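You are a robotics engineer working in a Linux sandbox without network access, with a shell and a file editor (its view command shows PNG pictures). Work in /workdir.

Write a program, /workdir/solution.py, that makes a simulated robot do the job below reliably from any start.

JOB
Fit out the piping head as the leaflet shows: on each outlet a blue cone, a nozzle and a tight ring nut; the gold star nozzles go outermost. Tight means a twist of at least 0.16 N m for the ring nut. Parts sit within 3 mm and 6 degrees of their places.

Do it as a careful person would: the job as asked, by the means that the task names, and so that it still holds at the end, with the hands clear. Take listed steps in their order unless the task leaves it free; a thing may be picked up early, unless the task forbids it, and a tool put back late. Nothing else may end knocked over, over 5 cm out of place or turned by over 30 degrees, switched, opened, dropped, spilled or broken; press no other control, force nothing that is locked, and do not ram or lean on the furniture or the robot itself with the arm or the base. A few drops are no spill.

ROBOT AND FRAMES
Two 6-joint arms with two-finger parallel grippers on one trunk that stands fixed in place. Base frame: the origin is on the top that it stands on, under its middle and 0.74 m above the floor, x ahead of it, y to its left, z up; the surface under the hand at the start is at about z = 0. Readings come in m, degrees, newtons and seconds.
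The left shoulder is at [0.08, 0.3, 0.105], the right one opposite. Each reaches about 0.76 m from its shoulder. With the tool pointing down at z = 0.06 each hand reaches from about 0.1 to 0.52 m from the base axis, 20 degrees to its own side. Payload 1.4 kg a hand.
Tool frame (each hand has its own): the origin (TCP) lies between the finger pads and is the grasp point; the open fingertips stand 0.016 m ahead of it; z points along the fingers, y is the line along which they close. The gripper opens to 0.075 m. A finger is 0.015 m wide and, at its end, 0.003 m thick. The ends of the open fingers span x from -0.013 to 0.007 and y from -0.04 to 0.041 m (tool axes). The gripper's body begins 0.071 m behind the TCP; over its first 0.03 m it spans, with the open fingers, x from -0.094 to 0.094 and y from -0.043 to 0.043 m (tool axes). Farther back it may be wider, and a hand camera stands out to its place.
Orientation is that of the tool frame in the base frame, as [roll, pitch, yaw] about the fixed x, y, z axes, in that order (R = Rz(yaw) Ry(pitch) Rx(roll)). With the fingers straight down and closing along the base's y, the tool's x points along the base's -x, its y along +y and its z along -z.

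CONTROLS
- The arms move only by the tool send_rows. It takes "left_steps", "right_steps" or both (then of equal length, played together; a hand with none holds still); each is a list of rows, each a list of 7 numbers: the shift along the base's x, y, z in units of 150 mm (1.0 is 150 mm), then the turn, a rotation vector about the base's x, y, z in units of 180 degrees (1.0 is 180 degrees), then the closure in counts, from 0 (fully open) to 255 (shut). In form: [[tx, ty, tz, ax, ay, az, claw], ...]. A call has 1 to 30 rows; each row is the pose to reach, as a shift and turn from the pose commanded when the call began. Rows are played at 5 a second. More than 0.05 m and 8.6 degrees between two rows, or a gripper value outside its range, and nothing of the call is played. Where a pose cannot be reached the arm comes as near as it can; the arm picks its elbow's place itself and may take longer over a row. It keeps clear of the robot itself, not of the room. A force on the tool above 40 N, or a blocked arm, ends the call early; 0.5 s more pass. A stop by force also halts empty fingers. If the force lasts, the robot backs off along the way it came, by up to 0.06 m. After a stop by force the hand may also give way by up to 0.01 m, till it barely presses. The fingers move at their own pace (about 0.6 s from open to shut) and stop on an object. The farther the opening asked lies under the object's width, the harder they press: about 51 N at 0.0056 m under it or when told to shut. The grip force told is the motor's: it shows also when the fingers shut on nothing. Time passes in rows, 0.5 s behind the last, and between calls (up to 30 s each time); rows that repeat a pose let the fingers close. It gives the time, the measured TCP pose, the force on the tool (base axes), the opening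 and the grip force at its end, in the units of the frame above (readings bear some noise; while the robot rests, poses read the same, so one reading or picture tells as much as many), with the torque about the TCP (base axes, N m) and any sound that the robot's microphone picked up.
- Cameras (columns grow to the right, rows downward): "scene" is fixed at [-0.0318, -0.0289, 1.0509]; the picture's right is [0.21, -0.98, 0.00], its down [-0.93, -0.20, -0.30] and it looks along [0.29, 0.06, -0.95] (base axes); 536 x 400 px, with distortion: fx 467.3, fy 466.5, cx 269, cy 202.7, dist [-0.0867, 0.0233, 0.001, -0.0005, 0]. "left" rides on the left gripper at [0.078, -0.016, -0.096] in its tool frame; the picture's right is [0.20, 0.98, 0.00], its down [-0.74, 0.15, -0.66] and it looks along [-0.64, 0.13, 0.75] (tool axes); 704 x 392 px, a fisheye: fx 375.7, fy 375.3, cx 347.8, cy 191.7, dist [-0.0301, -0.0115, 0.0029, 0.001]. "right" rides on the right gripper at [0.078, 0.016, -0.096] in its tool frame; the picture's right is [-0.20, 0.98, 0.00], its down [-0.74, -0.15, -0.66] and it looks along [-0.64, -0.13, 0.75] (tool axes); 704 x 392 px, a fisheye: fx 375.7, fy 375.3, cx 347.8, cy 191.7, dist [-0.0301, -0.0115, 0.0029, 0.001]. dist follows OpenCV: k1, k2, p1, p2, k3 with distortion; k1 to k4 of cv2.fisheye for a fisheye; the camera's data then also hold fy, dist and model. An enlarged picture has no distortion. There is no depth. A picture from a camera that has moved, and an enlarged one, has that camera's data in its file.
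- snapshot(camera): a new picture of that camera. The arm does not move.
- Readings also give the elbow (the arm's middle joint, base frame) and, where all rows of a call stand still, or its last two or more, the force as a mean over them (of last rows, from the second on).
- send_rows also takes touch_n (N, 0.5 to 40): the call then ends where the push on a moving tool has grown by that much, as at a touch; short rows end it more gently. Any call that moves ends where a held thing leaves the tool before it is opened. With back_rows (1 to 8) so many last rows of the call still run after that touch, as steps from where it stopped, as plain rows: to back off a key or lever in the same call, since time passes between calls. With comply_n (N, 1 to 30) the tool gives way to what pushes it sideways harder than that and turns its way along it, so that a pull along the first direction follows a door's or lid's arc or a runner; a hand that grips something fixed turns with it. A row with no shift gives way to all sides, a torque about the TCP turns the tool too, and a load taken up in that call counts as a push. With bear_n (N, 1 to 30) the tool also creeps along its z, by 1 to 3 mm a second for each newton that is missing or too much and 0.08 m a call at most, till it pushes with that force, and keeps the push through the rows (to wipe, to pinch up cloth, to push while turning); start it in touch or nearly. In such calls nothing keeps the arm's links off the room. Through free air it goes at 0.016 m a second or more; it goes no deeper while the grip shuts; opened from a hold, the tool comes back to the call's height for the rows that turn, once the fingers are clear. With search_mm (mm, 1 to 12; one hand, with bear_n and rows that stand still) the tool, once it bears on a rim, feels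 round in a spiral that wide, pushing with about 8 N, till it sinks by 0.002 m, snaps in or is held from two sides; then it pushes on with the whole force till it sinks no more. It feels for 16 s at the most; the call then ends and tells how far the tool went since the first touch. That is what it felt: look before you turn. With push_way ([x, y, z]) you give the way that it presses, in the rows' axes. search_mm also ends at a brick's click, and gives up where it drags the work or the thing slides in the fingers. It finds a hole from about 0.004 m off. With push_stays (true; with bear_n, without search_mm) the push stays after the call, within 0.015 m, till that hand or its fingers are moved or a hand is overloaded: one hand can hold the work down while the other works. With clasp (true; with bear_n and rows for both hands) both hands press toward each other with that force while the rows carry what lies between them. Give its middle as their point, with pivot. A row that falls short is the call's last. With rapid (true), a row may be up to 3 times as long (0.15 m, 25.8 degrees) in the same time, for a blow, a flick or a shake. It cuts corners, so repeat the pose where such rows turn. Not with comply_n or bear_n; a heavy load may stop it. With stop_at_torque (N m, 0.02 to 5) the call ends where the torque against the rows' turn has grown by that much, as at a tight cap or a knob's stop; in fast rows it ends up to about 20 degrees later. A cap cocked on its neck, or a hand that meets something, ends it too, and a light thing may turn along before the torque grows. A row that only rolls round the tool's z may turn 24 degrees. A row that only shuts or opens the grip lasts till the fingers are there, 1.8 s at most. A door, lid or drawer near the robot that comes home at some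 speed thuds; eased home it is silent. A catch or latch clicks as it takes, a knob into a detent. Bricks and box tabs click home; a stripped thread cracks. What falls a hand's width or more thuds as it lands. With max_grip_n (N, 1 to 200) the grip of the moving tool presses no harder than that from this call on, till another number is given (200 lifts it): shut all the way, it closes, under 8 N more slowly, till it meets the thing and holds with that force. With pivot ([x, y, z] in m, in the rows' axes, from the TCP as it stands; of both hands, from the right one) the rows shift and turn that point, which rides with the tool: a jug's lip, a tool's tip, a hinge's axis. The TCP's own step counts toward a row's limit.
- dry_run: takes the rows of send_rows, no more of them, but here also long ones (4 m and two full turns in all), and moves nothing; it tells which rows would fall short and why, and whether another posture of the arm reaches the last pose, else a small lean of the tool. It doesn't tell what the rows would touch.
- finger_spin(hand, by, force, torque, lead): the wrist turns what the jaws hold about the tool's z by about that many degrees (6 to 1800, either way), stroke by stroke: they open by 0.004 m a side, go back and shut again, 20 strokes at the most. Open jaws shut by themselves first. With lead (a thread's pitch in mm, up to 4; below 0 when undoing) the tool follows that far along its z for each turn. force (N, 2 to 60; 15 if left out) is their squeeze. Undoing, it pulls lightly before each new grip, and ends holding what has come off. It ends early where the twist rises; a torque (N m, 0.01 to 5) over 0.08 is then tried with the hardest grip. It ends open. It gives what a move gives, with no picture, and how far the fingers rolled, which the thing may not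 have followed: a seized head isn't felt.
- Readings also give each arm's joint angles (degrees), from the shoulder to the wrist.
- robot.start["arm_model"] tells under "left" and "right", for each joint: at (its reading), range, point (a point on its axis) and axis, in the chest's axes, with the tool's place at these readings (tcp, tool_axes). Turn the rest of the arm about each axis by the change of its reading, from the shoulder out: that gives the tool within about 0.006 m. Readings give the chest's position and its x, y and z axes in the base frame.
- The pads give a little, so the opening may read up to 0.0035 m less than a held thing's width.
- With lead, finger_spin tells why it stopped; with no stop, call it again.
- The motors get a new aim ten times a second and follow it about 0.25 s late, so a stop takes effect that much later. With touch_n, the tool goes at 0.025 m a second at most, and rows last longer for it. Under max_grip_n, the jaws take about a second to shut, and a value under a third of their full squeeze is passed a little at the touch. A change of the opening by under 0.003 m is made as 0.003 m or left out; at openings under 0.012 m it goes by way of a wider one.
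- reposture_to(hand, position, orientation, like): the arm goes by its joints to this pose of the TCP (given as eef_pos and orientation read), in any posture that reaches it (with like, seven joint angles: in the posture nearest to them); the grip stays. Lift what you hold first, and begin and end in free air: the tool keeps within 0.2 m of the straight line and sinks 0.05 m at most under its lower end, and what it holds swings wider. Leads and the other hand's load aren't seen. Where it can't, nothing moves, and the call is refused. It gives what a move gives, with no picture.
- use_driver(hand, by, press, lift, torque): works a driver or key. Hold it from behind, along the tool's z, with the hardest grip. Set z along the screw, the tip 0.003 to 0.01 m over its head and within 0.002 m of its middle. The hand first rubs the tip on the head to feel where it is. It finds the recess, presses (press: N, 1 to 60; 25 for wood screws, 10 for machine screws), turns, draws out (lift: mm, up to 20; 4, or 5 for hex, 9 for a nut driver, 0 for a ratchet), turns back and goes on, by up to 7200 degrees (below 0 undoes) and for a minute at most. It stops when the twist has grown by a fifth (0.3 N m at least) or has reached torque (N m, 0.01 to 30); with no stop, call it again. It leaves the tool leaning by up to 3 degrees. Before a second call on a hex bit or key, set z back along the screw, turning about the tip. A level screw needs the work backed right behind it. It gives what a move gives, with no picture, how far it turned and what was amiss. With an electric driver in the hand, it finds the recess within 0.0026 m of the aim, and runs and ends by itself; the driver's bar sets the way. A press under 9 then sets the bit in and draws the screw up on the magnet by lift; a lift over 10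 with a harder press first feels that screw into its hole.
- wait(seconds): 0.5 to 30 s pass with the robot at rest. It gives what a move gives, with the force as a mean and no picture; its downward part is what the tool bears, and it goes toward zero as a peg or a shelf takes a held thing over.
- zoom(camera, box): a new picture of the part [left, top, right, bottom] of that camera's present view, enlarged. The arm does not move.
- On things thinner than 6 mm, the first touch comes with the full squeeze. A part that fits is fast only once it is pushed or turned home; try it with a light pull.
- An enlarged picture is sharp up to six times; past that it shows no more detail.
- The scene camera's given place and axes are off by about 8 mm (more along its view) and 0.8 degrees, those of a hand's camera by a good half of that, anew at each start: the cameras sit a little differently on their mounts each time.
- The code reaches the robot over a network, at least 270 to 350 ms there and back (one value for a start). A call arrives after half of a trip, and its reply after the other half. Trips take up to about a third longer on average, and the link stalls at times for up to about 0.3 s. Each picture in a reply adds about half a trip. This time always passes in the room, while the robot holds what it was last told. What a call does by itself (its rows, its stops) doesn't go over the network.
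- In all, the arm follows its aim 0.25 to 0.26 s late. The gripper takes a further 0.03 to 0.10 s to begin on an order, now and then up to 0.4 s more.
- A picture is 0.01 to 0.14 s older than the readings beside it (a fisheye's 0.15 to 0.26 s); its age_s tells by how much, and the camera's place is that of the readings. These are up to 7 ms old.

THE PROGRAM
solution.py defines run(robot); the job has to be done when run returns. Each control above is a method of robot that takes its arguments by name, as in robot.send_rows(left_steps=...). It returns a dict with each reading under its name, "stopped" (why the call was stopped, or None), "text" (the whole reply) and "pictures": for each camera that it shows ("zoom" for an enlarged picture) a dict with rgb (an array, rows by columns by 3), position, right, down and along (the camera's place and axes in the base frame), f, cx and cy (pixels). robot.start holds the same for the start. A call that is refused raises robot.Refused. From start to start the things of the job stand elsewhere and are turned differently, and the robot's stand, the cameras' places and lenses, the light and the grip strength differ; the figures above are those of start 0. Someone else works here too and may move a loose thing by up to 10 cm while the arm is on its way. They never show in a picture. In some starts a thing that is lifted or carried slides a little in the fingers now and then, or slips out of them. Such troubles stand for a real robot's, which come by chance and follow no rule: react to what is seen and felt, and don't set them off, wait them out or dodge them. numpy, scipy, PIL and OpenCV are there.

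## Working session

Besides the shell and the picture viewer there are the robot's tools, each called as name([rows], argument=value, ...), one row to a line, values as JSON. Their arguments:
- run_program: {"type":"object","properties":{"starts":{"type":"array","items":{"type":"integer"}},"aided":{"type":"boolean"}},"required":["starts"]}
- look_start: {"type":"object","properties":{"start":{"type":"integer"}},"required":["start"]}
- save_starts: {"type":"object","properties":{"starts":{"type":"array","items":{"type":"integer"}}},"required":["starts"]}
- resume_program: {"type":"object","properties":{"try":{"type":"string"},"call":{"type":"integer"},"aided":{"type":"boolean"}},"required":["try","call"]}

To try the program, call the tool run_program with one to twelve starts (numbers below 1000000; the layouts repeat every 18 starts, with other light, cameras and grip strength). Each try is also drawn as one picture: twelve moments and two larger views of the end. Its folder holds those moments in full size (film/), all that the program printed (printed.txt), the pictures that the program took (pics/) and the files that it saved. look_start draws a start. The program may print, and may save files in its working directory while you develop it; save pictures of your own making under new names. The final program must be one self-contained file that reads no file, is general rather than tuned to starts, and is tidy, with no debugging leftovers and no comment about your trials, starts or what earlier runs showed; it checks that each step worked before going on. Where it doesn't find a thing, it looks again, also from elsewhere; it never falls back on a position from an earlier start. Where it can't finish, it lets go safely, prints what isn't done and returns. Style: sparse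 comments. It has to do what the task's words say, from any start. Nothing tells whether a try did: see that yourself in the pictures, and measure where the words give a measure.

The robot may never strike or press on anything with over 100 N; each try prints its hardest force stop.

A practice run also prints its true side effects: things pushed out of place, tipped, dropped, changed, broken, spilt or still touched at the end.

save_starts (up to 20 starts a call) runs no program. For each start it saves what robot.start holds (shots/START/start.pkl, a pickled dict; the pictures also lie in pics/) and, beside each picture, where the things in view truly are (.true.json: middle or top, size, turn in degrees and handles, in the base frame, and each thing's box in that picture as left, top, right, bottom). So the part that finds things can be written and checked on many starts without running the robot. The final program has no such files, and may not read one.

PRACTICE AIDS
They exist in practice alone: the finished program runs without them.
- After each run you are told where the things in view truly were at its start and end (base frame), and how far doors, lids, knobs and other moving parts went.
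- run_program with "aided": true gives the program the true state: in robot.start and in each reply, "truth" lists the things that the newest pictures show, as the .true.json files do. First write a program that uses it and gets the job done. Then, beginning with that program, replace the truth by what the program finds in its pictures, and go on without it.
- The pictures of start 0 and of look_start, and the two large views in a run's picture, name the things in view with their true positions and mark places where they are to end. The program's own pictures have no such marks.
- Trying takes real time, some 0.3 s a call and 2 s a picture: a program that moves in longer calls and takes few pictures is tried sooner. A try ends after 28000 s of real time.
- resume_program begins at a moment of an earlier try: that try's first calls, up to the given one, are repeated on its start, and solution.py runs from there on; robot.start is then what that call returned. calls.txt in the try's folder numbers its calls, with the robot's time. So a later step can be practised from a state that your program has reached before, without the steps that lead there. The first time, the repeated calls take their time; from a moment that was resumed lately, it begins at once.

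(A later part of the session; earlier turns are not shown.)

View /tmp/a.png

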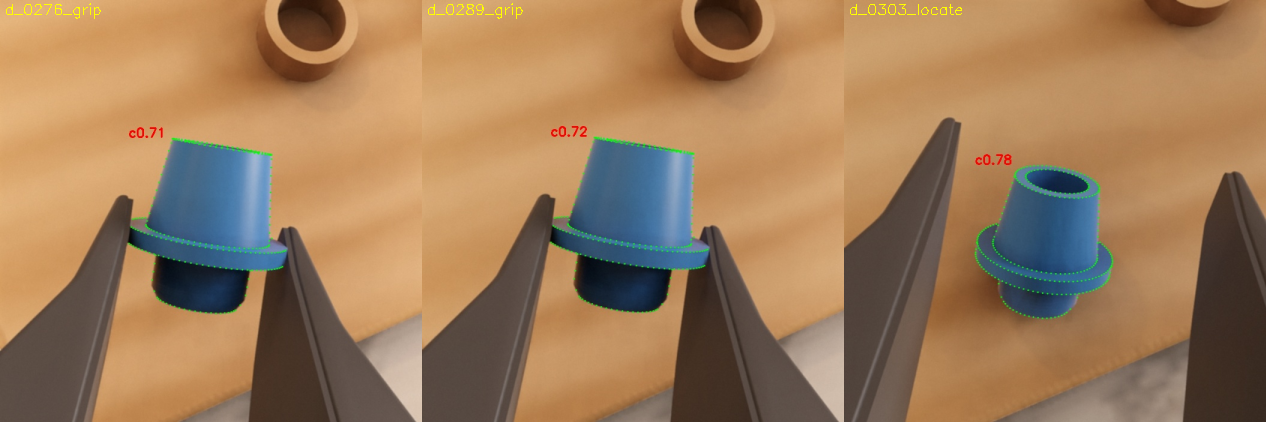

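```bash
cd /workdir && wc -l src/*.py && ls runs | tail -20
```

```text
   200 src/a_geom.py
   366 src/b_vision.py
   342 src/c_arm.py
   365 src/d_world.py
   142 src/e_look.py
   211 src/f_plan.py
   418 src/g_job.py
    61 src/z_dev.py
  2105 total
017_start30
017_start31
017_start34
017_start51
017_start53
018_start0
018_start3
018_start9
019_start40
019_start42
019_start43
019_start44
019_start47
019_start50
019_start58
019_start69
019_start71
019_start76
019_start87
019_start89
```

```bash
cd /workdir && cat src/c_arm.py
```

```text
# ---------------------------------------------------------------- arms

class Setback(Exception):
    """A step went wrong in a way that calls for a new look and another try."""


class NoWay(Setback):
    """No free path was found. Nothing has moved."""


class Blocked(Setback):
    """An arm did not get to where it was sent, or lost its load on the way."""


def shortfall(reply):
    """The first row of a call that fell short, and by what shift and turn."""
    found = re.search(r"row (\d+): [^;]*; short by ([\d.]+) m and ([\d.]+) deg", reply["text"])
    return found and (int(found[1]) - 1, float(found[2]), float(found[3]) * DEG)


def thinned(path, step):
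    """Every so many of a path's postures, the last among them."""
    return path[::-step][::-1]


def camera_pose(picture):
    U, _, V = np.linalg.svd(np.array([picture["right"], picture["down"], picture["along"]]).T)
    return pose(U @ V, picture["position"])


def hand_spheres(opening, camera_side):
    """The gripper as spheres (x, y, z, radius) in the tool frame."""
    spheres = [(x, y, -92, 21) for x in (-10, -46, -84) for y in (-28, 0, 28)]
    spheres += [(-44, 0, -125, 33), (-44, 0, -166, 42), (-85, 0, -115, 20), (86, 16 * camera_side, -106, 20),
                (55, 11 * camera_side, -118, 9), (25, 6 * camera_side, -122, 9)]
    for z, back, radius in ((14.5, -4.5, 1.7), (7, -12, 2.4), (-2, -20, 3.1), (-14, -31, 4.5), (-28, -43, 6.5),
                            (-44, -57, 9), (-63, -76, 12.5), (-80, -86, 14.5)):
        spheres += [(x, s * (opening / MM / 2 + radius), z, radius)
                    for x in np.linspace(6.5 - radius, back, 4) for s in (1, -1)]
    return np.array(spheres) * MM


class Arm:
    """One arm. Its joints are: azimuth, shoulder, elbow, wrist pitch, wrist sway and roll."""

    WIDEST = 75 * MM
    FRICTION = np.array([0.5, 1.3, 1.25, 1.35, 1.15, 0.95]) * DEG
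    # Expected errors of: joint zeros, joint gains, wrist sag, stand, camera place and camera axes.
    SPREAD = np.r_[np.array([1, 1.5, 2, 3, 2.5, 2.5] + [0.6] * 6 + [0.8]) * DEG, [2 * MM] * 3, [5 * MM] * 3,
                   [0.6 * DEG] * 3]

    def __init__(self, robot, side):
        self.robot, self.side, self.state = robot, side, robot.start
        model = robot.start["arm_model"][side]
        moving = [i for i, (low, high) in enumerate(model["range"]) if high > low]
        chest = np.array(robot.start["chest position"])
        points, axes = np.array(model["point"])[moving] + chest, np.array(model["axis"])[moving]
        tool = pose(np.array(model["tool_axes"]).T, model["tcp"] + chest)
        wrist = points[4] + axes[4] * ((points[5] - points[4]) @ axes[4])
        self.base = np.r_[points[0, :2], points[1, 2]]
        self.outward = np.sign(self.base[1])
        self.links = norm(np.diff([self.base, *points[1:4], wrist], axis=0), axis=1)
        self.wrist = carry(inverse(tool), wrist)
        self.home = self.solve(tool)
        heading = about(2, self.home[0])
        own_axes = [UP, *[heading[:, 1]] * 3, (heading @ about(1, self.home[1:4].sum()))[:, 0], tool[:3, 2]]
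        travel = (np.array(model["range"]) - np.array(model["at"])[:, None])[moving] * DEG
        self.limits = np.sort(self.home[:, None] + np.sign((axes * own_axes).sum(1))[:, None] * travel, axis=1).T
        self.lens = robot.start["pictures"][side]
        self.mount = inverse(self.reading()) @ camera_pose(self.lens)
        self.bias = np.zeros(len(self.SPREAD))
        self.drag = np.array([self.FRICTION] * 2)
        self.aim = self.q
        self.claw = 0
        self.load = None
        self.held = None

    def chain(self, q):
        """The tool's pose and the places of the joints and of the wrist's motor, by the nominal model."""
        heading = about(2, q[..., 0])
        pitches = np.cumsum(q[..., 1:4], axis=-1)
        joints = [self.base + self.links[0] * heading[..., 0]]
        for i in range(3):
            R = heading @ about(1, pitches[..., i])
            joints.append(joints[-1] + self.links[i + 1] * R[..., 2])
        motor = joints[-1] - 55 * MM * R[..., 0]
        R = R @ about(0, q[..., 4]) @ about(2, q[..., 5])
        return pose(R, joints[-1] - R @ self.wrist), np.stack([*joints, motor], axis=-2)

    def solve(self, T):
        wrist = T[..., :3, 3] + T[..., :3, :3] @ self.wrist - self.base
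        azimuth = np.arctan2(wrist[..., 1], wrist[..., 0])
        R = about(2, -azimuth) @ T[..., :3, :3]
        pitch = (np.arctan2(R[..., 0, 2], R[..., 2, 2]) + 1) % (2 * np.pi) - 1
        offset, upper, fore, last = self.links
        out = np.hypot(wrist[..., 0], wrist[..., 1]) - offset - last * np.sin(pitch)
        up = wrist[..., 2] - last * np.cos(pitch)
        with np.errstate(invalid="ignore"):
            elbow = np.arccos((out ** 2 + up ** 2 - upper ** 2 - fore ** 2) / (2 * upper * fore))
        shoulder = np.arctan2(out, up) - np.arctan2(fore * np.sin(elbow), upper + fore * np.cos(elbow))
        return np.stack([azimuth, shoulder, elbow, pitch - shoulder - elbow, -np.arcsin(np.clip(R[..., 1, 2], -1, 1)),
                         np.arctan2(R[..., 1, 0], R[..., 1, 1])], axis=-1)

    def joint_errors(self, q, bias):
        errors = bias[:6] + bias[6:12] * (q - self.home * [0, 1, 1, 1, 0, 0])
        errors[..., 3] += bias[12] * np.sin(q[..., 1:4].sum(-1))
        return errors

    def tool(self, q=None, bias=None):
        """The tool's true pose at these joint readings, as far as it is known."""
        q, bias = self.q if q is None else q, self.bias if bias is None else bias
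        return pose(np.eye(3), bias[13:16]) @ self.chain(q + self.joint_errors(q, bias))[0]

    def camera_mount(self, bias):
        return pose(turn(bias[19:22]) @ self.mount[:3, :3], self.mount[:3, 3] + bias[16:19])

    def align_camera(self, tips):
        """Puts the camera where its rays to the fingertips meet them."""
        rays = tips @ self.mount[:3, :3].T
        off_ray = np.eye(3) - rays[:, :, None] * rays[:, None]
        eye = np.linalg.solve(off_ray.sum(0), np.einsum("nij,nj->i", off_ray, FINGERTIPS))
        self.bias[16:19] = eye - self.mount[:3, 3]

    def camera(self, q, bias=None):
        bias = self.bias if bias is None else bias
        return self.tool(q, bias) @ self.camera_mount(bias)

    def joints_for(self, T):
        """The joint readings at which the tool truly has this pose; NaN where it is out of reach."""
        true = self.solve(pose(np.eye(3), -self.bias[13:16]) @ T)
        q = true
        for _ in range(3):
            q = true - self.joint_errors(q, self.bias)
        return q

    def slack(self, q):
        """The angle left to the nearest joint limit or to a stretched elbow."""
        room = np.minimum(q - self.limits[0], self.limits[1] - q).min(-1)
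        return np.nan_to_num(np.minimum(room, (q[..., 2] - 8 * DEG) / 2), nan=-1.0)

    def clipped(self, q, margin=2 * DEG):
        return np.clip(q, self.limits[0] + margin, self.limits[1] - margin)

    def lifted(self, T, height, way=None):
        """The tool drawn back as nearly along a way as the jaws allow: by default up, and off the arm's own foot."""
        if way is None:
            out = (T[..., :3, 3] - self.base) * [1, 1, 0]
            way = UP + unit(out) * np.clip(2 - norm(out, axis=-1, keepdims=True) / 0.075, 0, 1)
        closing = T[..., :3, 1]
        return shifted(T, height * unit(way - (closing * way).sum(-1, keepdims=True) * closing))

    def spheres(self, opening):
        return hand_spheres(opening, np.sign(self.mount[1, 3]))

    def reading(self):
        R = Rotation.from_euler("xyz", self.state[self.side + "_orientation"], degrees=True).as_matrix()
        return pose(R, self.state[self.side + "_eef_pos"])

    @property
    def q(self):
        return self.solve(self.reading())

    @property
    def opening(self):
        return self.state[self.side + "_grip_width"]

    @property
    def empty(self):
        return self.opening < 6 * MM

    @property
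    def touching(self):
        return "leant on" in self.state["text"]

    def rows(self, path):
        start = self.chain(self.aim)[0]
        return [[*map(float, (T[:3, 3] - start[:3, 3]) / 0.15),
                 *map(float, turn_of(T[:3, :3] @ start[:3, :3].T) / np.pi), self.claw]
                for T in self.chain(np.array(path))[0]]

    def line(self, start, end, pace=1.0):
        """A straight joint path, cut into rows."""
        T = self.chain(np.linspace(start, end, 9))[0]
        shift = norm(np.diff(T[:, :3, 3], axis=0), axis=1).max() / 0.04
        twist = norm(turn_of(T[1:, :3, :3] @ T[:-1, :3, :3].transpose(0, 2, 1)), axis=1).max() / (7.5 * DEG)
        return list(np.linspace(start, end, int(8 * max(shift, twist) / pace) + 2)[1:])

    def path(self, postures, pace=1.0):
        path = [self.aim]
        for q in postures:
            path += self.line(path[-1], q, pace)
        return path[1:]

    def playable(self, path):
        """As much of a path as the robot itself would go through."""
        if not len(path):
            return path
        ends = thinned(np.arange(len(path)) + 1, (len(path) - 1) // 30 + 1)
        rows = np.array(self.rows(np.array(path)[ends - 1]))
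        for before, row in zip(rows[:, 3:6], rows[1:, 3:6]):
            if norm(row - before) > 1:
                row -= 2 * unit(row)
        try:
            reply = self.robot.dry_run(**{self.side + "_steps": rows.tolist()})
        except self.robot.Refused:
            return path[:0]
        short = shortfall(reply)
        if "short" in reply["text"]: dbg("dry", short, reply["text"][-150:])  #dbg
        return path[:np.r_[0, ends][short[0]]] if short else path

    def aim_short(self, rows, row, shift, twist):
        """Where the aim came to stand when a row fell short."""
        before, after = np.vstack([self.aim, rows])[row:row + 2]
        step = inverse(self.chain(before)[0]) @ self.chain(after)[0]
        share = (shift + 0.06 * twist) / (norm(step[:3, 3]) + 0.06 * norm(turn_of(step[:3, :3])) + 1e-6)
        return after + min(share, 1) * (before - after)

    def play(self, path, **options):
        path = self.clipped(path, 0.3 * DEG)
        for first in range(0, len(path), 30):
            rows, start, touching = path[first:first + 30], self.aim, self.touching
            try:
                self.state = self.robot.send_rows(**{self.side + "_steps": self.rows(rows)}, **options)
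            except self.robot.Refused as refusal:
                raise Setback(f"a move of the {self.side} arm was refused: {refusal}") from refusal
            stop, short = self.state["stopped"], shortfall(self.state)
            self.aim = self.q if stop else self.aim_short(rows, *short) if short else rows[-1]
            trace(self)  #dbg
            if "stop_at_torque" in options and re.search("torque|left the tool", str(stop)):
                return
            if stop or np.abs(self.aim - self.q)[:5].max() > 8 * DEG:
                raise Blocked(f"the {self.side} arm stopped: {stop or 'it does not follow its aim'}")
            if self.touching and not touching:
                self.play([*rows[:short and short[0]][::-1], start], rapid=True)
                raise Blocked(f"the {self.side} arm touched something")
            if self.load and self.empty:
                raise Blocked(f"the {self.load.kind} is no longer in the {self.side} hand")
            if short:
                return

    def travel(self, postures):
        self.play(self.path(postures, 0.7 if self.load else 1.0))
        if np.abs(postures[-1] - self.q).max() > 8 * DEG:
            raise Blocked(f"the {self.side} arm fell short of its aim")

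    def wiggle(self, drift=0):
        """A fading wiggle of the aim, which frees the joints from their friction."""
        sizes = np.repeat(np.linspace(1.3, 0.7, 6) * (-1) ** np.arange(6), 2)
        centres = np.linspace(self.aim, self.aim + drift, len(sizes))
        self.play([*(centres + sizes[:, None] * self.FRICTION * [1, 1, -1, 1, 1, 1]), centres[-1]], rapid=True)

    def settle(self, trust=0.6):
        """Lets the joints come to their aim, and notes where that is."""
        self.wiggle()
        self.aim = self.aim + trust * (self.q - self.aim)

    def press(self, by):
        """Leans lightly on what the held part touches, while wiggling it home."""
        self.play([self.q], rapid=True)
        self.wiggle(np.nan_to_num(self.joints_for(shifted(self.tool(), by)) - self.q))

    def led(self, start, path):
        """The aims for a smooth path, each set ahead by the joint's friction."""
        way = np.clip(np.diff(np.vstack([start, path]), axis=0) / (0.15 * DEG), -1, 1)
        return self.clipped(path + 0.9 * way * self.FRICTION, 0.3 * DEG)

    def sweep(self, path, **options):
        self.play(self.led(self.q, path), rapid=True, **options)

    def nudge(self, move):
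        """Turns the joints by these small angles, with each aim set ahead by the joint's friction."""
        q, way = self.q, np.sign(move)
        sense = (way > 0).astype(int), np.arange(6)
        share = np.minimum(0.5 + np.abs(move) / DEG, 1)
        lead = np.where(way, way * share * self.drag[sense], 0.3 * (self.aim - q))
        self.play([step + lead for step in self.line(q, q + move, 0.2)], rapid=True)
        if shortfall(self.state):
            self.drag = np.array([0.8 * self.FRICTION] * 2)
            return
        short = way * (move - (self.q - q))
        stuck = (way != 0) & (short > 0.7 * np.abs(move))
        self.drag[sense] += 0.5 * np.clip(short, -0.6 * DEG, 0.6 * DEG) + 0.15 * stuck * self.FRICTION
        self.drag = np.clip(self.drag, 0.5 * self.FRICTION, 2.2 * self.FRICTION)

    def servo(self, T, within=0.8 * MM, tries=6):
        """Brings the fingertips to a nearby pose. A joint stays still if moving it would scatter more than it mends."""
        goal = self.joints_for(T)
        if self.slack(goal) < -1.5 * DEG:
            raise Setback(f"the {self.side} arm cannot reach there")
        near = self.tool(goal + 1e-3 * np.eye(6))
        tip = np.array([0, 0, TIP + 5 * MM, 1])
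        J = np.c_[((near - T) @ tip)[:, :3] * [1, 1, 0.7], 0.04 * turn_of(near[:, :3, :3] @ T[:3, :3].T)].T / 1e-3
        subsets = (np.arange(1, 64)[:, None] >> np.arange(6)) & 1
        solvers = np.linalg.pinv(J * subsets[:, None], rcond=1e-6) * subsets[..., None]
        scatter = subsets @ (norm(J, axis=0) * 0.1 * self.FRICTION) ** 2
        misses = []  #dbg
        for _ in range(tries):
            error = J @ (goal - self.q)
            misses.append(norm(error) / MM)  #dbg
            if norm(error) < within:
                break
            moves = solvers @ error
            self.nudge(moves[np.argmin(((error - moves @ J.T) ** 2).sum(1) + scatter)])
        dbg("  servo", np.array(misses), ((self.tool() - T) @ tip)[:3] / MM, (self.q - goal) / DEG, self.drag.ravel() / DEG)  #dbg

    def glide(self, T, step=15 * MM, within=0.8 * MM, tries=6):
        """Goes to a pose along a straight line, with corrections on the way."""
        way = T[:3, 3] - self.tool()[:3, 3]
        count = int(norm(way) / step) + 1
        for left in range(count - 1, 0, -1):
            self.servo(shifted(T, -way * left / count), max(within, 3 * MM), min(tries, 2))
        self.servo(T, within, tries)

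    def open(self, width=WIDEST):
        self.load = self.held = None
        self.claw = int(round(255 * (1 - min(width / self.WIDEST, 1))))
        self.play([self.aim])

    def shut(self, force):
        self.claw = 255
        self.play([self.aim] * 4, max_grip_n=force)

    def view(self, picture=None, q=None):
        """What a picture of this hand shows; with no picture, what one would show from a posture."""
        if picture is None:
            picture = self.lens
        else:
            q = self.solve(camera_pose(picture) @ inverse(self.mount))
        return View(picture, self.camera(q), Fingers(self.tool(q), self.opening), (self, q))

    def snapshot(self):
        return self.view(self.robot.snapshot(camera=self.side)["pictures"][self.side])

    def close_up(self, points, margin):
        wide, points = self.view(q=self.q), np.atleast_2d(points)
        pixels = wide.project(points)
        half = np.ptp(pixels, axis=0).max() / 2 + margin * wide.scale(points.mean(0))
        half = min(max(half, 45), wide.size.min() / 2 - 1)
        centre = np.clip((pixels.min(0) + pixels.max(0)) / 2, half, wide.size - half)
        box = [int(v) for v in (*(centre - half), *(centre + half))]
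        return self.view(self.robot.zoom(camera=self.side, box=box)["pictures"]["zoom"])
```

```bash
cd /workdir && cat src/f_plan.py src/e_look.py
```

```text
# ---------------------------------------------------------------- choosing grasps

LEANS = np.arange(-180, 180, 6) * DEG
# At this lean the wrist is over the nut, and the backs of the fingers pass the next nozzle.
NUT_LEAN = 12 * DEG
JAWS = {"cone": 44 * MM, "plain": 42 * MM, "star": 42 * MM, "nut": 58 * MM}
# Over the outlet's top: where a part's foot comes to rest, where it begins to go on, and where it is clear.
STOPS = {"cone": (-10, 3, 15), "plain": (3, 22, 32), "star": (3, 22, 32), "nut": (-3, 8, 56)}
LIFT = 42 * MM
# The tilts at which a part can be let go on the board, each with the tilt at which it comes to rest.
RELEASES = {"cone": {0: 0, 14: 0, 55: 55, 66: 55, 110: 110}, "plain": {0: 0, 11: 0, 22: 0, 101: 101},
            "star": {0: 0, 11: 0, 22: 0, 100: 100}, "nut": {0: 0, 25: 0, 90: 90, 180: 180}}
REGRASP_COST = 5.0
MARGINS = (5 * MM, 0)
STROKE_SLACK = 6 * DEG


def grip(kind, lean):
    """A part's place in the tool frame, when the hand leans toward its camera by this much from the part's axis."""
    corner = 5 * abs(np.cos(lean)) + 6 * abs(np.sin(lean))
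    back = max(0, 12 * np.sin(-lean - 42 * DEG))
    height = {"cone": 15 + corner + back if abs(lean) < 57 * DEG else 11.5,
              "nut": 9 + 1.4 * np.cos(lean) * (corner - 5)}.get(kind, 18)
    return Place([0, 0, TIP - 5 * MM], [-np.sin(lean), 0, -np.cos(lean)]).raised(-height * MM)


class Planner:
    """Picks the hand and the grasp, and where to set a part down if one grasp will not do."""

    def __init__(self, world, scout):
        self.world, self.scout = world, scout
        self.failed = []

    @contextlib.contextmanager
    def trying(self, arm, T):
        """Notes a pose as a poor choice if the arm gets into trouble there."""
        try:
            yield
        except Blocked:
            self.failed.append((arm, T))
            raise

    def costs(self, arm, kind, frames, grips, ignore, lift=LIFT, way=None):
        """The tool's pose and its awkwardness, for each frame of the part and each grip."""
        T = frames[..., None, :, :] @ np.array([inverse(held.frame([0, 1.0, 0])) for held in grips])
        costs = np.full(T.shape[:-2], np.inf)
        open_ = T[..., 2, 2] < -0.5
        poses = T[open_]
        q = arm.joints_for(np.array([arm.lifted(poses, height, way) for height in (0, 10 * MM, 25 * MM, lift)]))
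        slack = arm.slack(q).min(0)
        reached = slack > 2 * DEG
        open_[open_] = reached
        if reached.any():
            gaps = np.array([self.world.clearance(arm, each, JAWS[kind], ignore) for each in q[:, reached]])
            cost = (2 * (1 + poses[reached, 2, 2]) + 8 * poses[reached, 2, 1] ** 2 + 0.1 * q[0, reached, 5] ** 2
                    + 4 * np.exp(-slack[reached] / (4 * DEG)) + [2, 2, 1, 1] @ np.exp(-gaps / (4 * MM)))
            costs[open_] = np.where(gaps.min(0) > -2 * MM, cost, np.inf)
        for other, where in self.failed:
            if other is arm:
                costs += 3 * ((norm(T[..., :3, 3] - where[:3, 3], axis=-1) < 0.025)
                              & ((T[..., :3, :3] * where[:3, :3]).sum((-1, -2)) > 2.7))
        return T, costs

    def round_about(self, arm, kind, place, grips, *more):
        """The same for a part at one place, from all sides."""
        frames = place.frame(cross(UP, place.axis) + [0, 1e-6, 0]) @ pose(about(2, np.arange(0, 360, 10) * DEG), 0 * UP)
        return self.costs(arm, kind, frames, grips, *more)

    def picks(self, arm, part):
        lowest = part.middle[2] - SHAPES[part.kind].rest_height(angle(part.place.axis, UP))
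        sunk = max(0, BOARD_TOP * (lowest > BOARD_TOP / 2) - lowest)
        place = Place(part.place.foot + sunk * UP, part.place.axis)
        T, costs = self.round_about(arm, part.kind, place, [grip(part.kind, lean) for lean in LEANS], [part])
        return shifted(T, -sunk * UP), costs

    def mounts(self, arm, outlet, kind, grips):
        rest, _, clear = np.array(STOPS[kind]) * MM
        place = Place(outlet.place.at(rest), self.world.head[:3, 2])
        ignore = [outlet, *(part for part in self.world.loose(kind) if norm(part.place.foot - place.foot) < 15 * MM)]
        T, costs = self.round_about(arm, kind, place, grips, ignore, clear - rest, place.axis)
        if kind == "nut":
            q = arm.joints_for(shifted(T, -THREAD_LENGTH * place.axis))
            free = arm.slack(q) > STROKE_SLACK
            if free.any():
                free[free] = self.world.clearance(arm, q[free], JAWS[kind], ignore) > MM
            runs = [np.cumprod([np.roll(free, sense * i, 0) for i in range(len(T))], axis=0) for sense in (1, -1)]
            stroke = (np.sum(runs, axis=(0, 1)) - 2) * 2 * np.pi / len(T)
            costs += np.where(stroke > 0, 0.25 * FULL_TURN / np.maximum(stroke, 1e-6), np.inf)
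        return T, costs

    def mount_costs(self, outlet, kind):
        """What it costs each arm to put a part on, at each lean."""
        usable = np.abs(LEANS) < (37 if kind == "nut" else 55) * DEG
        costs = np.full((len(self.world.arms), len(LEANS)), np.inf)
        for row, arm in zip(costs, self.world.arms):
            row[usable] = self.mounts(arm, outlet, kind, [grip(kind, lean) for lean in LEANS[usable]])[1].min(0)
        return costs + (np.abs(LEANS / NUT_LEAN - 1) if kind == "nut" else 2.7 * LEANS ** 2)

    def outlook(self, arm, T, outlet):
        """How much of the topmost thing on an outlet would show from this pose, up to what is enough."""
        q = arm.joints_for(T)
        if arm.slack(q) < -2 * DEG or self.world.clearance(arm, q, arm.opening, loaded=True)[0] < -2 * MM:
            return 0
        kind, place = [("outlet", outlet.place), *outlet.stack()][-1]
        covers = [(SHAPES[arm.load.kind], arm.held.moved(T))] if arm.load else []
        return min(arm.view(q=q).outline(SHAPES[kind], place, covers, 2 * MM)[3], 0.75)

    def approach(self, arm, outlet, kind, held):
        """The pose in which the hand has a part on an outlet, and the one from which it looks at the outlet first."""
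        rest, _, clear = np.array(STOPS[kind]) * MM
        poses, costs = (table[:, 0] for table in self.mounts(arm, outlet, kind, [held]))
        axis = self.world.head[:3, 2]
        for margin, T in itertools.product(MARGINS, poses[np.argsort(costs)[:np.isfinite(costs).sum()]]):
            over = shifted(T, (clear - rest) * axis)
            asides = [shifted(over, by * MM * unit(cross(T[:3, 1], axis))) for by in (16, 8, 26, 0, 36, -16)]
            beside = max(asides, key=lambda aside: self.outlook(arm, aside, outlet))
            if self.reaches(arm, [beside, over, T], margin):
                return T, beside
        raise Setback(f"the {arm.side} hand cannot get a {kind} onto an outlet with this grip")

    def resting_frames(self, kind, ignore):
        """Frames in which to let a part go, by tilt, free spot of the board, heading and side."""
        x, y = np.mgrid[-0.11:0.111:0.02, -0.34:0.341:0.02].reshape(2, -1)
        points = carry(self.world.board, np.c_[x, y, np.full(x.size, BOARD_TOP)])
        room = self.world.from_things(points + 8 * MM * UP, ignore)
        spots = []
        for i in np.argsort(-room):
            if room[i] > min(35 * MM, 0.8 * room.max()) and all(norm(points[i] - spot) > 0.09 for spot in spots):
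                spots.append(points[i])
        shape, tilts = SHAPES[kind], np.radians(list(RELEASES[kind]))
        heights = np.array([shape.rest_height(tilt) for tilt in tilts])
        R = (about(2, np.arange(0, 360, 30)[:, None] * DEG) @ about(1, tilts[:, None, None, None])
             @ about(2, np.array([0, np.pi])))
        middles = (np.array(spots) + heights[:, None, None] * UP)[:, :, None, None]
        return pose(R, middles - shape.middle * R[..., 2])

    def next_pair(self, outlets):
        """The part and the outlet to do next, from the matching that needs the least regrasping."""
        pairs = []
        for kind in sorted({outlet.next for outlet in outlets}):
            targets = [outlet for outlet in outlets if outlet.next == kind]
            parts = self.world.loose(kind)[:len(targets)]
            if parts:
                picks = np.array([[self.picks(arm, part)[1].min(0) for arm in self.world.arms] for part in parts])
                mounts = np.array([self.mount_costs(outlet, kind) for outlet in targets])
                direct = (picks[:, None] + mounts).min((2, 3))
                apart = np.array([[norm(part.middle - outlet.middle) for outlet in targets] for part in parts])
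                detour = np.minimum(picks.min((1, 2))[:, None] + mounts.min((1, 2)), 100) + 2 * REGRASP_COST
                on_head = np.array([[part.middle[2] > HEAD_RISE + 5 * MM] for part in parts])
                costs = np.minimum(direct, detour) + 2 * apart - 20 * on_head
                pairs += [(costs[i, j], parts[i], targets[j]) for i, j in zip(*linear_sum_assignment(costs))]
        return min(pairs, key=lambda pair: pair[0])[1:]

    def detours(self, part, mount):
        """For each arm and lean, the cost of going on by setting the part down, and the tool's pose for that."""
        frames = self.resting_frames(part.kind, [part])
        grips = [grip(part.kind, lean) for lean in LEANS]
        tables = [self.costs(arm, part.kind, frames, grips, [part]) for arm in self.world.arms]
        costs = np.stack([table for _, table in tables], axis=-2)
        tilts, rests = np.array(list(RELEASES[part.kind].items())).T
        ahead = mount
        for _ in range(4):
            lying = (costs + ahead).min((3, 4, 5))
            lying[tilts % 180 == 0] = lying[tilts % 180 == 0].min(2, keepdims=True)
            after = lying[np.searchsorted(tilts, rests)] + ((tilts - rests)[:, None, None] / 14) ** 2
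            total = (costs + after[..., None, None, None] + REGRASP_COST).reshape(-1, *mount.shape)
            ahead = np.minimum(mount, total.min(0))
        poses = tables[0][0].reshape(-1, len(LEANS), 4, 4)
        return total.min(0), poses[total.argmin(0), np.arange(len(LEANS))]

    def grasp(self, part, outlet):
        """The arm, its pose and grip, and the pose in which to set the part down if it cannot go on at once."""
        arms = self.world.arms
        poses, costs = (np.array(each) for each in zip(*(self.picks(arm, part) for arm in arms)))
        mount = self.mount_costs(outlet, part.kind)
        detour, releases = np.full_like(mount, np.inf), None
        for margin, attempt in itertools.product(MARGINS, range(25)):
            if attempt == 0:
                picks = costs.copy()
            if releases is None and not (picks + mount[:, None]).min() < picks.min() + mount.min() + REGRASP_COST:
                detour, releases = self.detours(part, mount)
            total = picks + np.minimum(mount, detour)[:, None]
            side, spin, lean = np.unravel_index(total.argmin(), total.shape)
            if np.isinf(total.min()):
                continue
            arm, T = arms[side], poses[side, spin, lean]
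            dbg("plan", arm.side, "lean", LEANS[lean] / DEG, "pick", picks[side, spin, lean], "mount", mount[side, lean], "detour", detour[side, lean], arm.joints_for(T) / DEG)  #dbg
            if self.reaches(arm, [arm.lifted(T, LIFT), T], margin):
                release = releases[side, lean] if detour[side, lean] < mount[side, lean] else None
                return arm, T, grip(part.kind, LEANS[lean]), release
            picks[side] += 1.5 * ((poses[side, ..., :3, :3] * T[:3, :3]).sum((-1, -2)) > 2.9)
            picks[side, spin, lean] = np.inf
        self.world.forget(part)
        raise Setback(f"no way to grasp a {part.kind} was found")

    def reaches(self, arm, poses, margin):
        """Whether the arm can go through these poses and back, were they nearer to its foot by the margin."""
        inward = margin * unit((arm.base - poses[-1][:3, 3]) * [1, 1, 0])
        stops = arm.joints_for(shifted(np.array(poses), inward))
        if arm.slack(stops).min() < -6 * DEG:
            return False
        self.scout.make_room(arm)
        try:
            path = arm.path(self.world.route(arm, arm.clipped(stops[0])))
        except NoWay:
            return False
        there = np.vstack([np.linspace(a, b, 1 + 10 // (len(stops) - 1))[1:] for a, b in zip(stops, stops[1:])])
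        path = [*thinned(path, len(path) // 10 + 1), *arm.led(stops[0], np.vstack([there, there[-2::-1], stops[0]]))]
        return len(arm.playable(path)) == len(path)

# ---------------------------------------------------------------- looking round

class Scout:
    """Moves the hand cameras over the bench to find the parts."""

    def __init__(self, world):
        self.world = world
        self.rng = np.random.default_rng(1)
        x, y = np.meshgrid(np.arange(0.02, 0.56, 0.03), np.arange(-0.6, 0.61, 0.03))
        spots = np.c_[x.ravel(), y.ravel(), np.full(x.size, 25 * MM)]
        stands = np.array([np.zeros(2), *(arm.base[:2] for arm in world.arms)])
        self.spots = spots[norm(spots[:, None, :2] - stands, axis=2).min(1) > 0.07]
        self.unseen = np.ones(len(self.spots))

    def park(self, arm):
        rest = np.r_[arm.outward * 70, 0, 85, 75, 0, 0] * DEG
        if np.abs(arm.q - rest).max() > 10 * DEG:
            arm.travel(self.world.route(arm, rest))

    def make_room(self, arm):
        for other in self.world.arms:
            if other is not arm:
                self.park(other)

    def go(self, arm, goal):
        self.make_room(arm)
        arm.travel(self.world.route(arm, goal))

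    def vantage_points(self, arm):
        """Safe postures high over the bench, and how well each shows each of the spots."""
        low, high = np.array([-85, -20, 55, 55, -25, -105]) * DEG, np.array([50, 40, 130, 83, 25, 105]) * DEG
        q = self.rng.uniform(low, high, (2500, 6)) * [arm.outward, 1, 1, 1, 1, 1]
        T = arm.tool(q)
        q = q[(T[:, 2, 3] > 0.12) & (T[:, 2, 3] < 0.2) & (T[:, 2, 2] < -0.88)][:500]
        q = q[self.world.clearance(arm, q, Arm.WIDEST, loaded=True) > 20 * MM]
        spots, worth = self.spots, []
        for posture in q:
            view = arm.view(q=posture)
            sight = spots - view.eye
            seen = np.all([view.shows(spots + 25 * MM * side * view.T[:3, 0], 35) for side in (-1, 1)], axis=0)
            steep = np.clip((-unit(sight)[:, 2] - 0.5) / 0.2, 0, 1)
            worth.append(seen * steep * np.clip((0.42 - norm(sight, axis=1)) / 0.1, 0, 1))
        return q, np.array(worth).reshape(len(q), len(spots))

    def tour(self, need, count):
        """Yields views that between them cover the spots in greatest need of a look."""
        need = np.array(need, float)
        choices = {arm: self.vantage_points(arm) for arm in self.world.arms}
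        stops = []
        for _ in range(count):
            arm = max(choices, key=lambda a: (choices[a][1] @ need).max(initial=0))
            q, worth = choices[arm]
            if (worth @ need).max(initial=0) > 0:
                best = np.argmax(worth @ need)
                stops.append((arm, q[best]))
                need *= 1 - 0.85 * worth[best]
                self.unseen *= 1 - 0.5 * worth[best]
                worth[norm(q - q[best], axis=1) < 0.4] = 0
        for arm, q in sorted(stops, key=lambda stop: (stop[0] is not stops[0][0], stop[1][5])):
            try:
                self.go(arm, q)
            except NoWay:
                continue
            if arm.load:
                arm.play([arm.aim])
            else:
                arm.open()
            yield arm.snapshot()

    def survey(self):
        """Finds the head, the board and the parts, and the errors of the arms along with them."""
        world = self.world
        likely = (self.spots[:, 0] > 0.09) & (self.spots[:, 0] < 0.51) & (np.abs(self.spots[:, 1]) < 0.46)
        views, sightings = [], []
        for count in (14, 10, 10):
            fresh = list(self.tour(likely + 0.1, count))
            views += fresh
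            for arm in (arm for arm in world.arms if arm not in world.tips):
                world.tips[arm] = fingertips([v for v in views if v.source[0] is arm])
                arm.align_camera(world.tips[arm])
            for i, view in enumerate(fresh): view.index = i  #dbg
            for view in fresh:
                arm, q = view.source
                view.T, view.fingers = arm.camera(q), Fingers(arm.tool(q), Arm.WIDEST)
                fits = [fit for fit in detect(view) if plausible(fit)]
                show(view, fits, f"survey{view.index:02d}")  #dbg
                sightings += [Sighting(fit) for fit in fits]
                view.levels.clear()
            for within in (12, 20, 28, 14):
                world.things = world.group(sightings, within * MM)
                world.calibrate()
            world.things = [t for t in world.things if -8 * MM < t.middle[2] < 75 * MM]
            if world.find_head(world.loose("outlet")):
                break
        else:
            raise Setback("the piping head was not found")
        world.things = [t for kind, count in STOCK.items() for t in world.loose(kind)[:count]]
        world.calibrate()
        world.find_board(views)
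        world.calibrate()
        for t in world.things + world.outlets: dbg(t.kind, t.middle / MM, t.place.axis / DEG, len(t.sightings), t.evidence)  #dbg
        dbg("board", world.board[:2, 3] / MM, world.board[1, 0] / DEG, "head", world.head[:3, 2] / DEG)  #dbg
        for arm in world.arms: dbg(arm.side, arm.bias[:13] / DEG, arm.bias[13:19] / MM, arm.bias[19:] / DEG)  #dbg

    def widening(self, places):
        """Yields views of ever more of the bench around these places."""
        for spread, count in ((0.07, 3), (0.15, 6), (0.4, 12), (2.0, 14)):
            yield from self.tour(sum((np.exp(-0.5 * (norm(self.spots[:, :2] - place[:2], axis=1) / spread) ** 2)
                                      for place in places), 0.01 * self.unseen), count)

    def seek(self, kind, count):
        """Looks round until so many loose parts of a kind are known; tells whether they are."""
        for view in self.widening([place for missed, place in self.world.misses if missed == kind][-1:]):
            fits = [fit for fit in detect(view, STOCK) + detect(view, [kind], HEAD_RISE) + scan(view, kind)
                    if plausible(fit)]
            show(view, fits, "seek")  #dbg
            self.world.take_in(fits)
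            if len(self.world.loose(kind)) >= count:
                return True
        return False

    def seek_head(self):
        """Finds the head anew, by its outlets or by what is on them."""
        world, sightings = self.world, []
        for view in self.widening([outlet.middle for outlet in world.outlets]):
            fits = [outlet_under(fit) for fit in detect(view, SEAT, HEAD_RISE)] + detect(view, ["outlet"])
            show(view, fits, "head")  #dbg
            sightings += [Sighting(fit) for fit in fits
                          if plausible(fit) and fit.place.foot[2] > 40 * MM and fit.place.axis[2] > 0.9]
            if world.find_head(world.group(sightings, 14 * MM)):
                world.calibrate()
                return
        raise Setback("the piping head was not found")


def outlet_under(fit):
    return Fit(fit.view, "outlet", fit.place.raised(-SEAT[fit.kind]), fit.quality, 0.6 * fit.share)


def plausible(fit):
    return fit.quality > 0.4 and on_bench(fit.middle) and -0.04 < fit.middle[2] < 0.11 and norm(fit.middle[:2]) > 0.06
```

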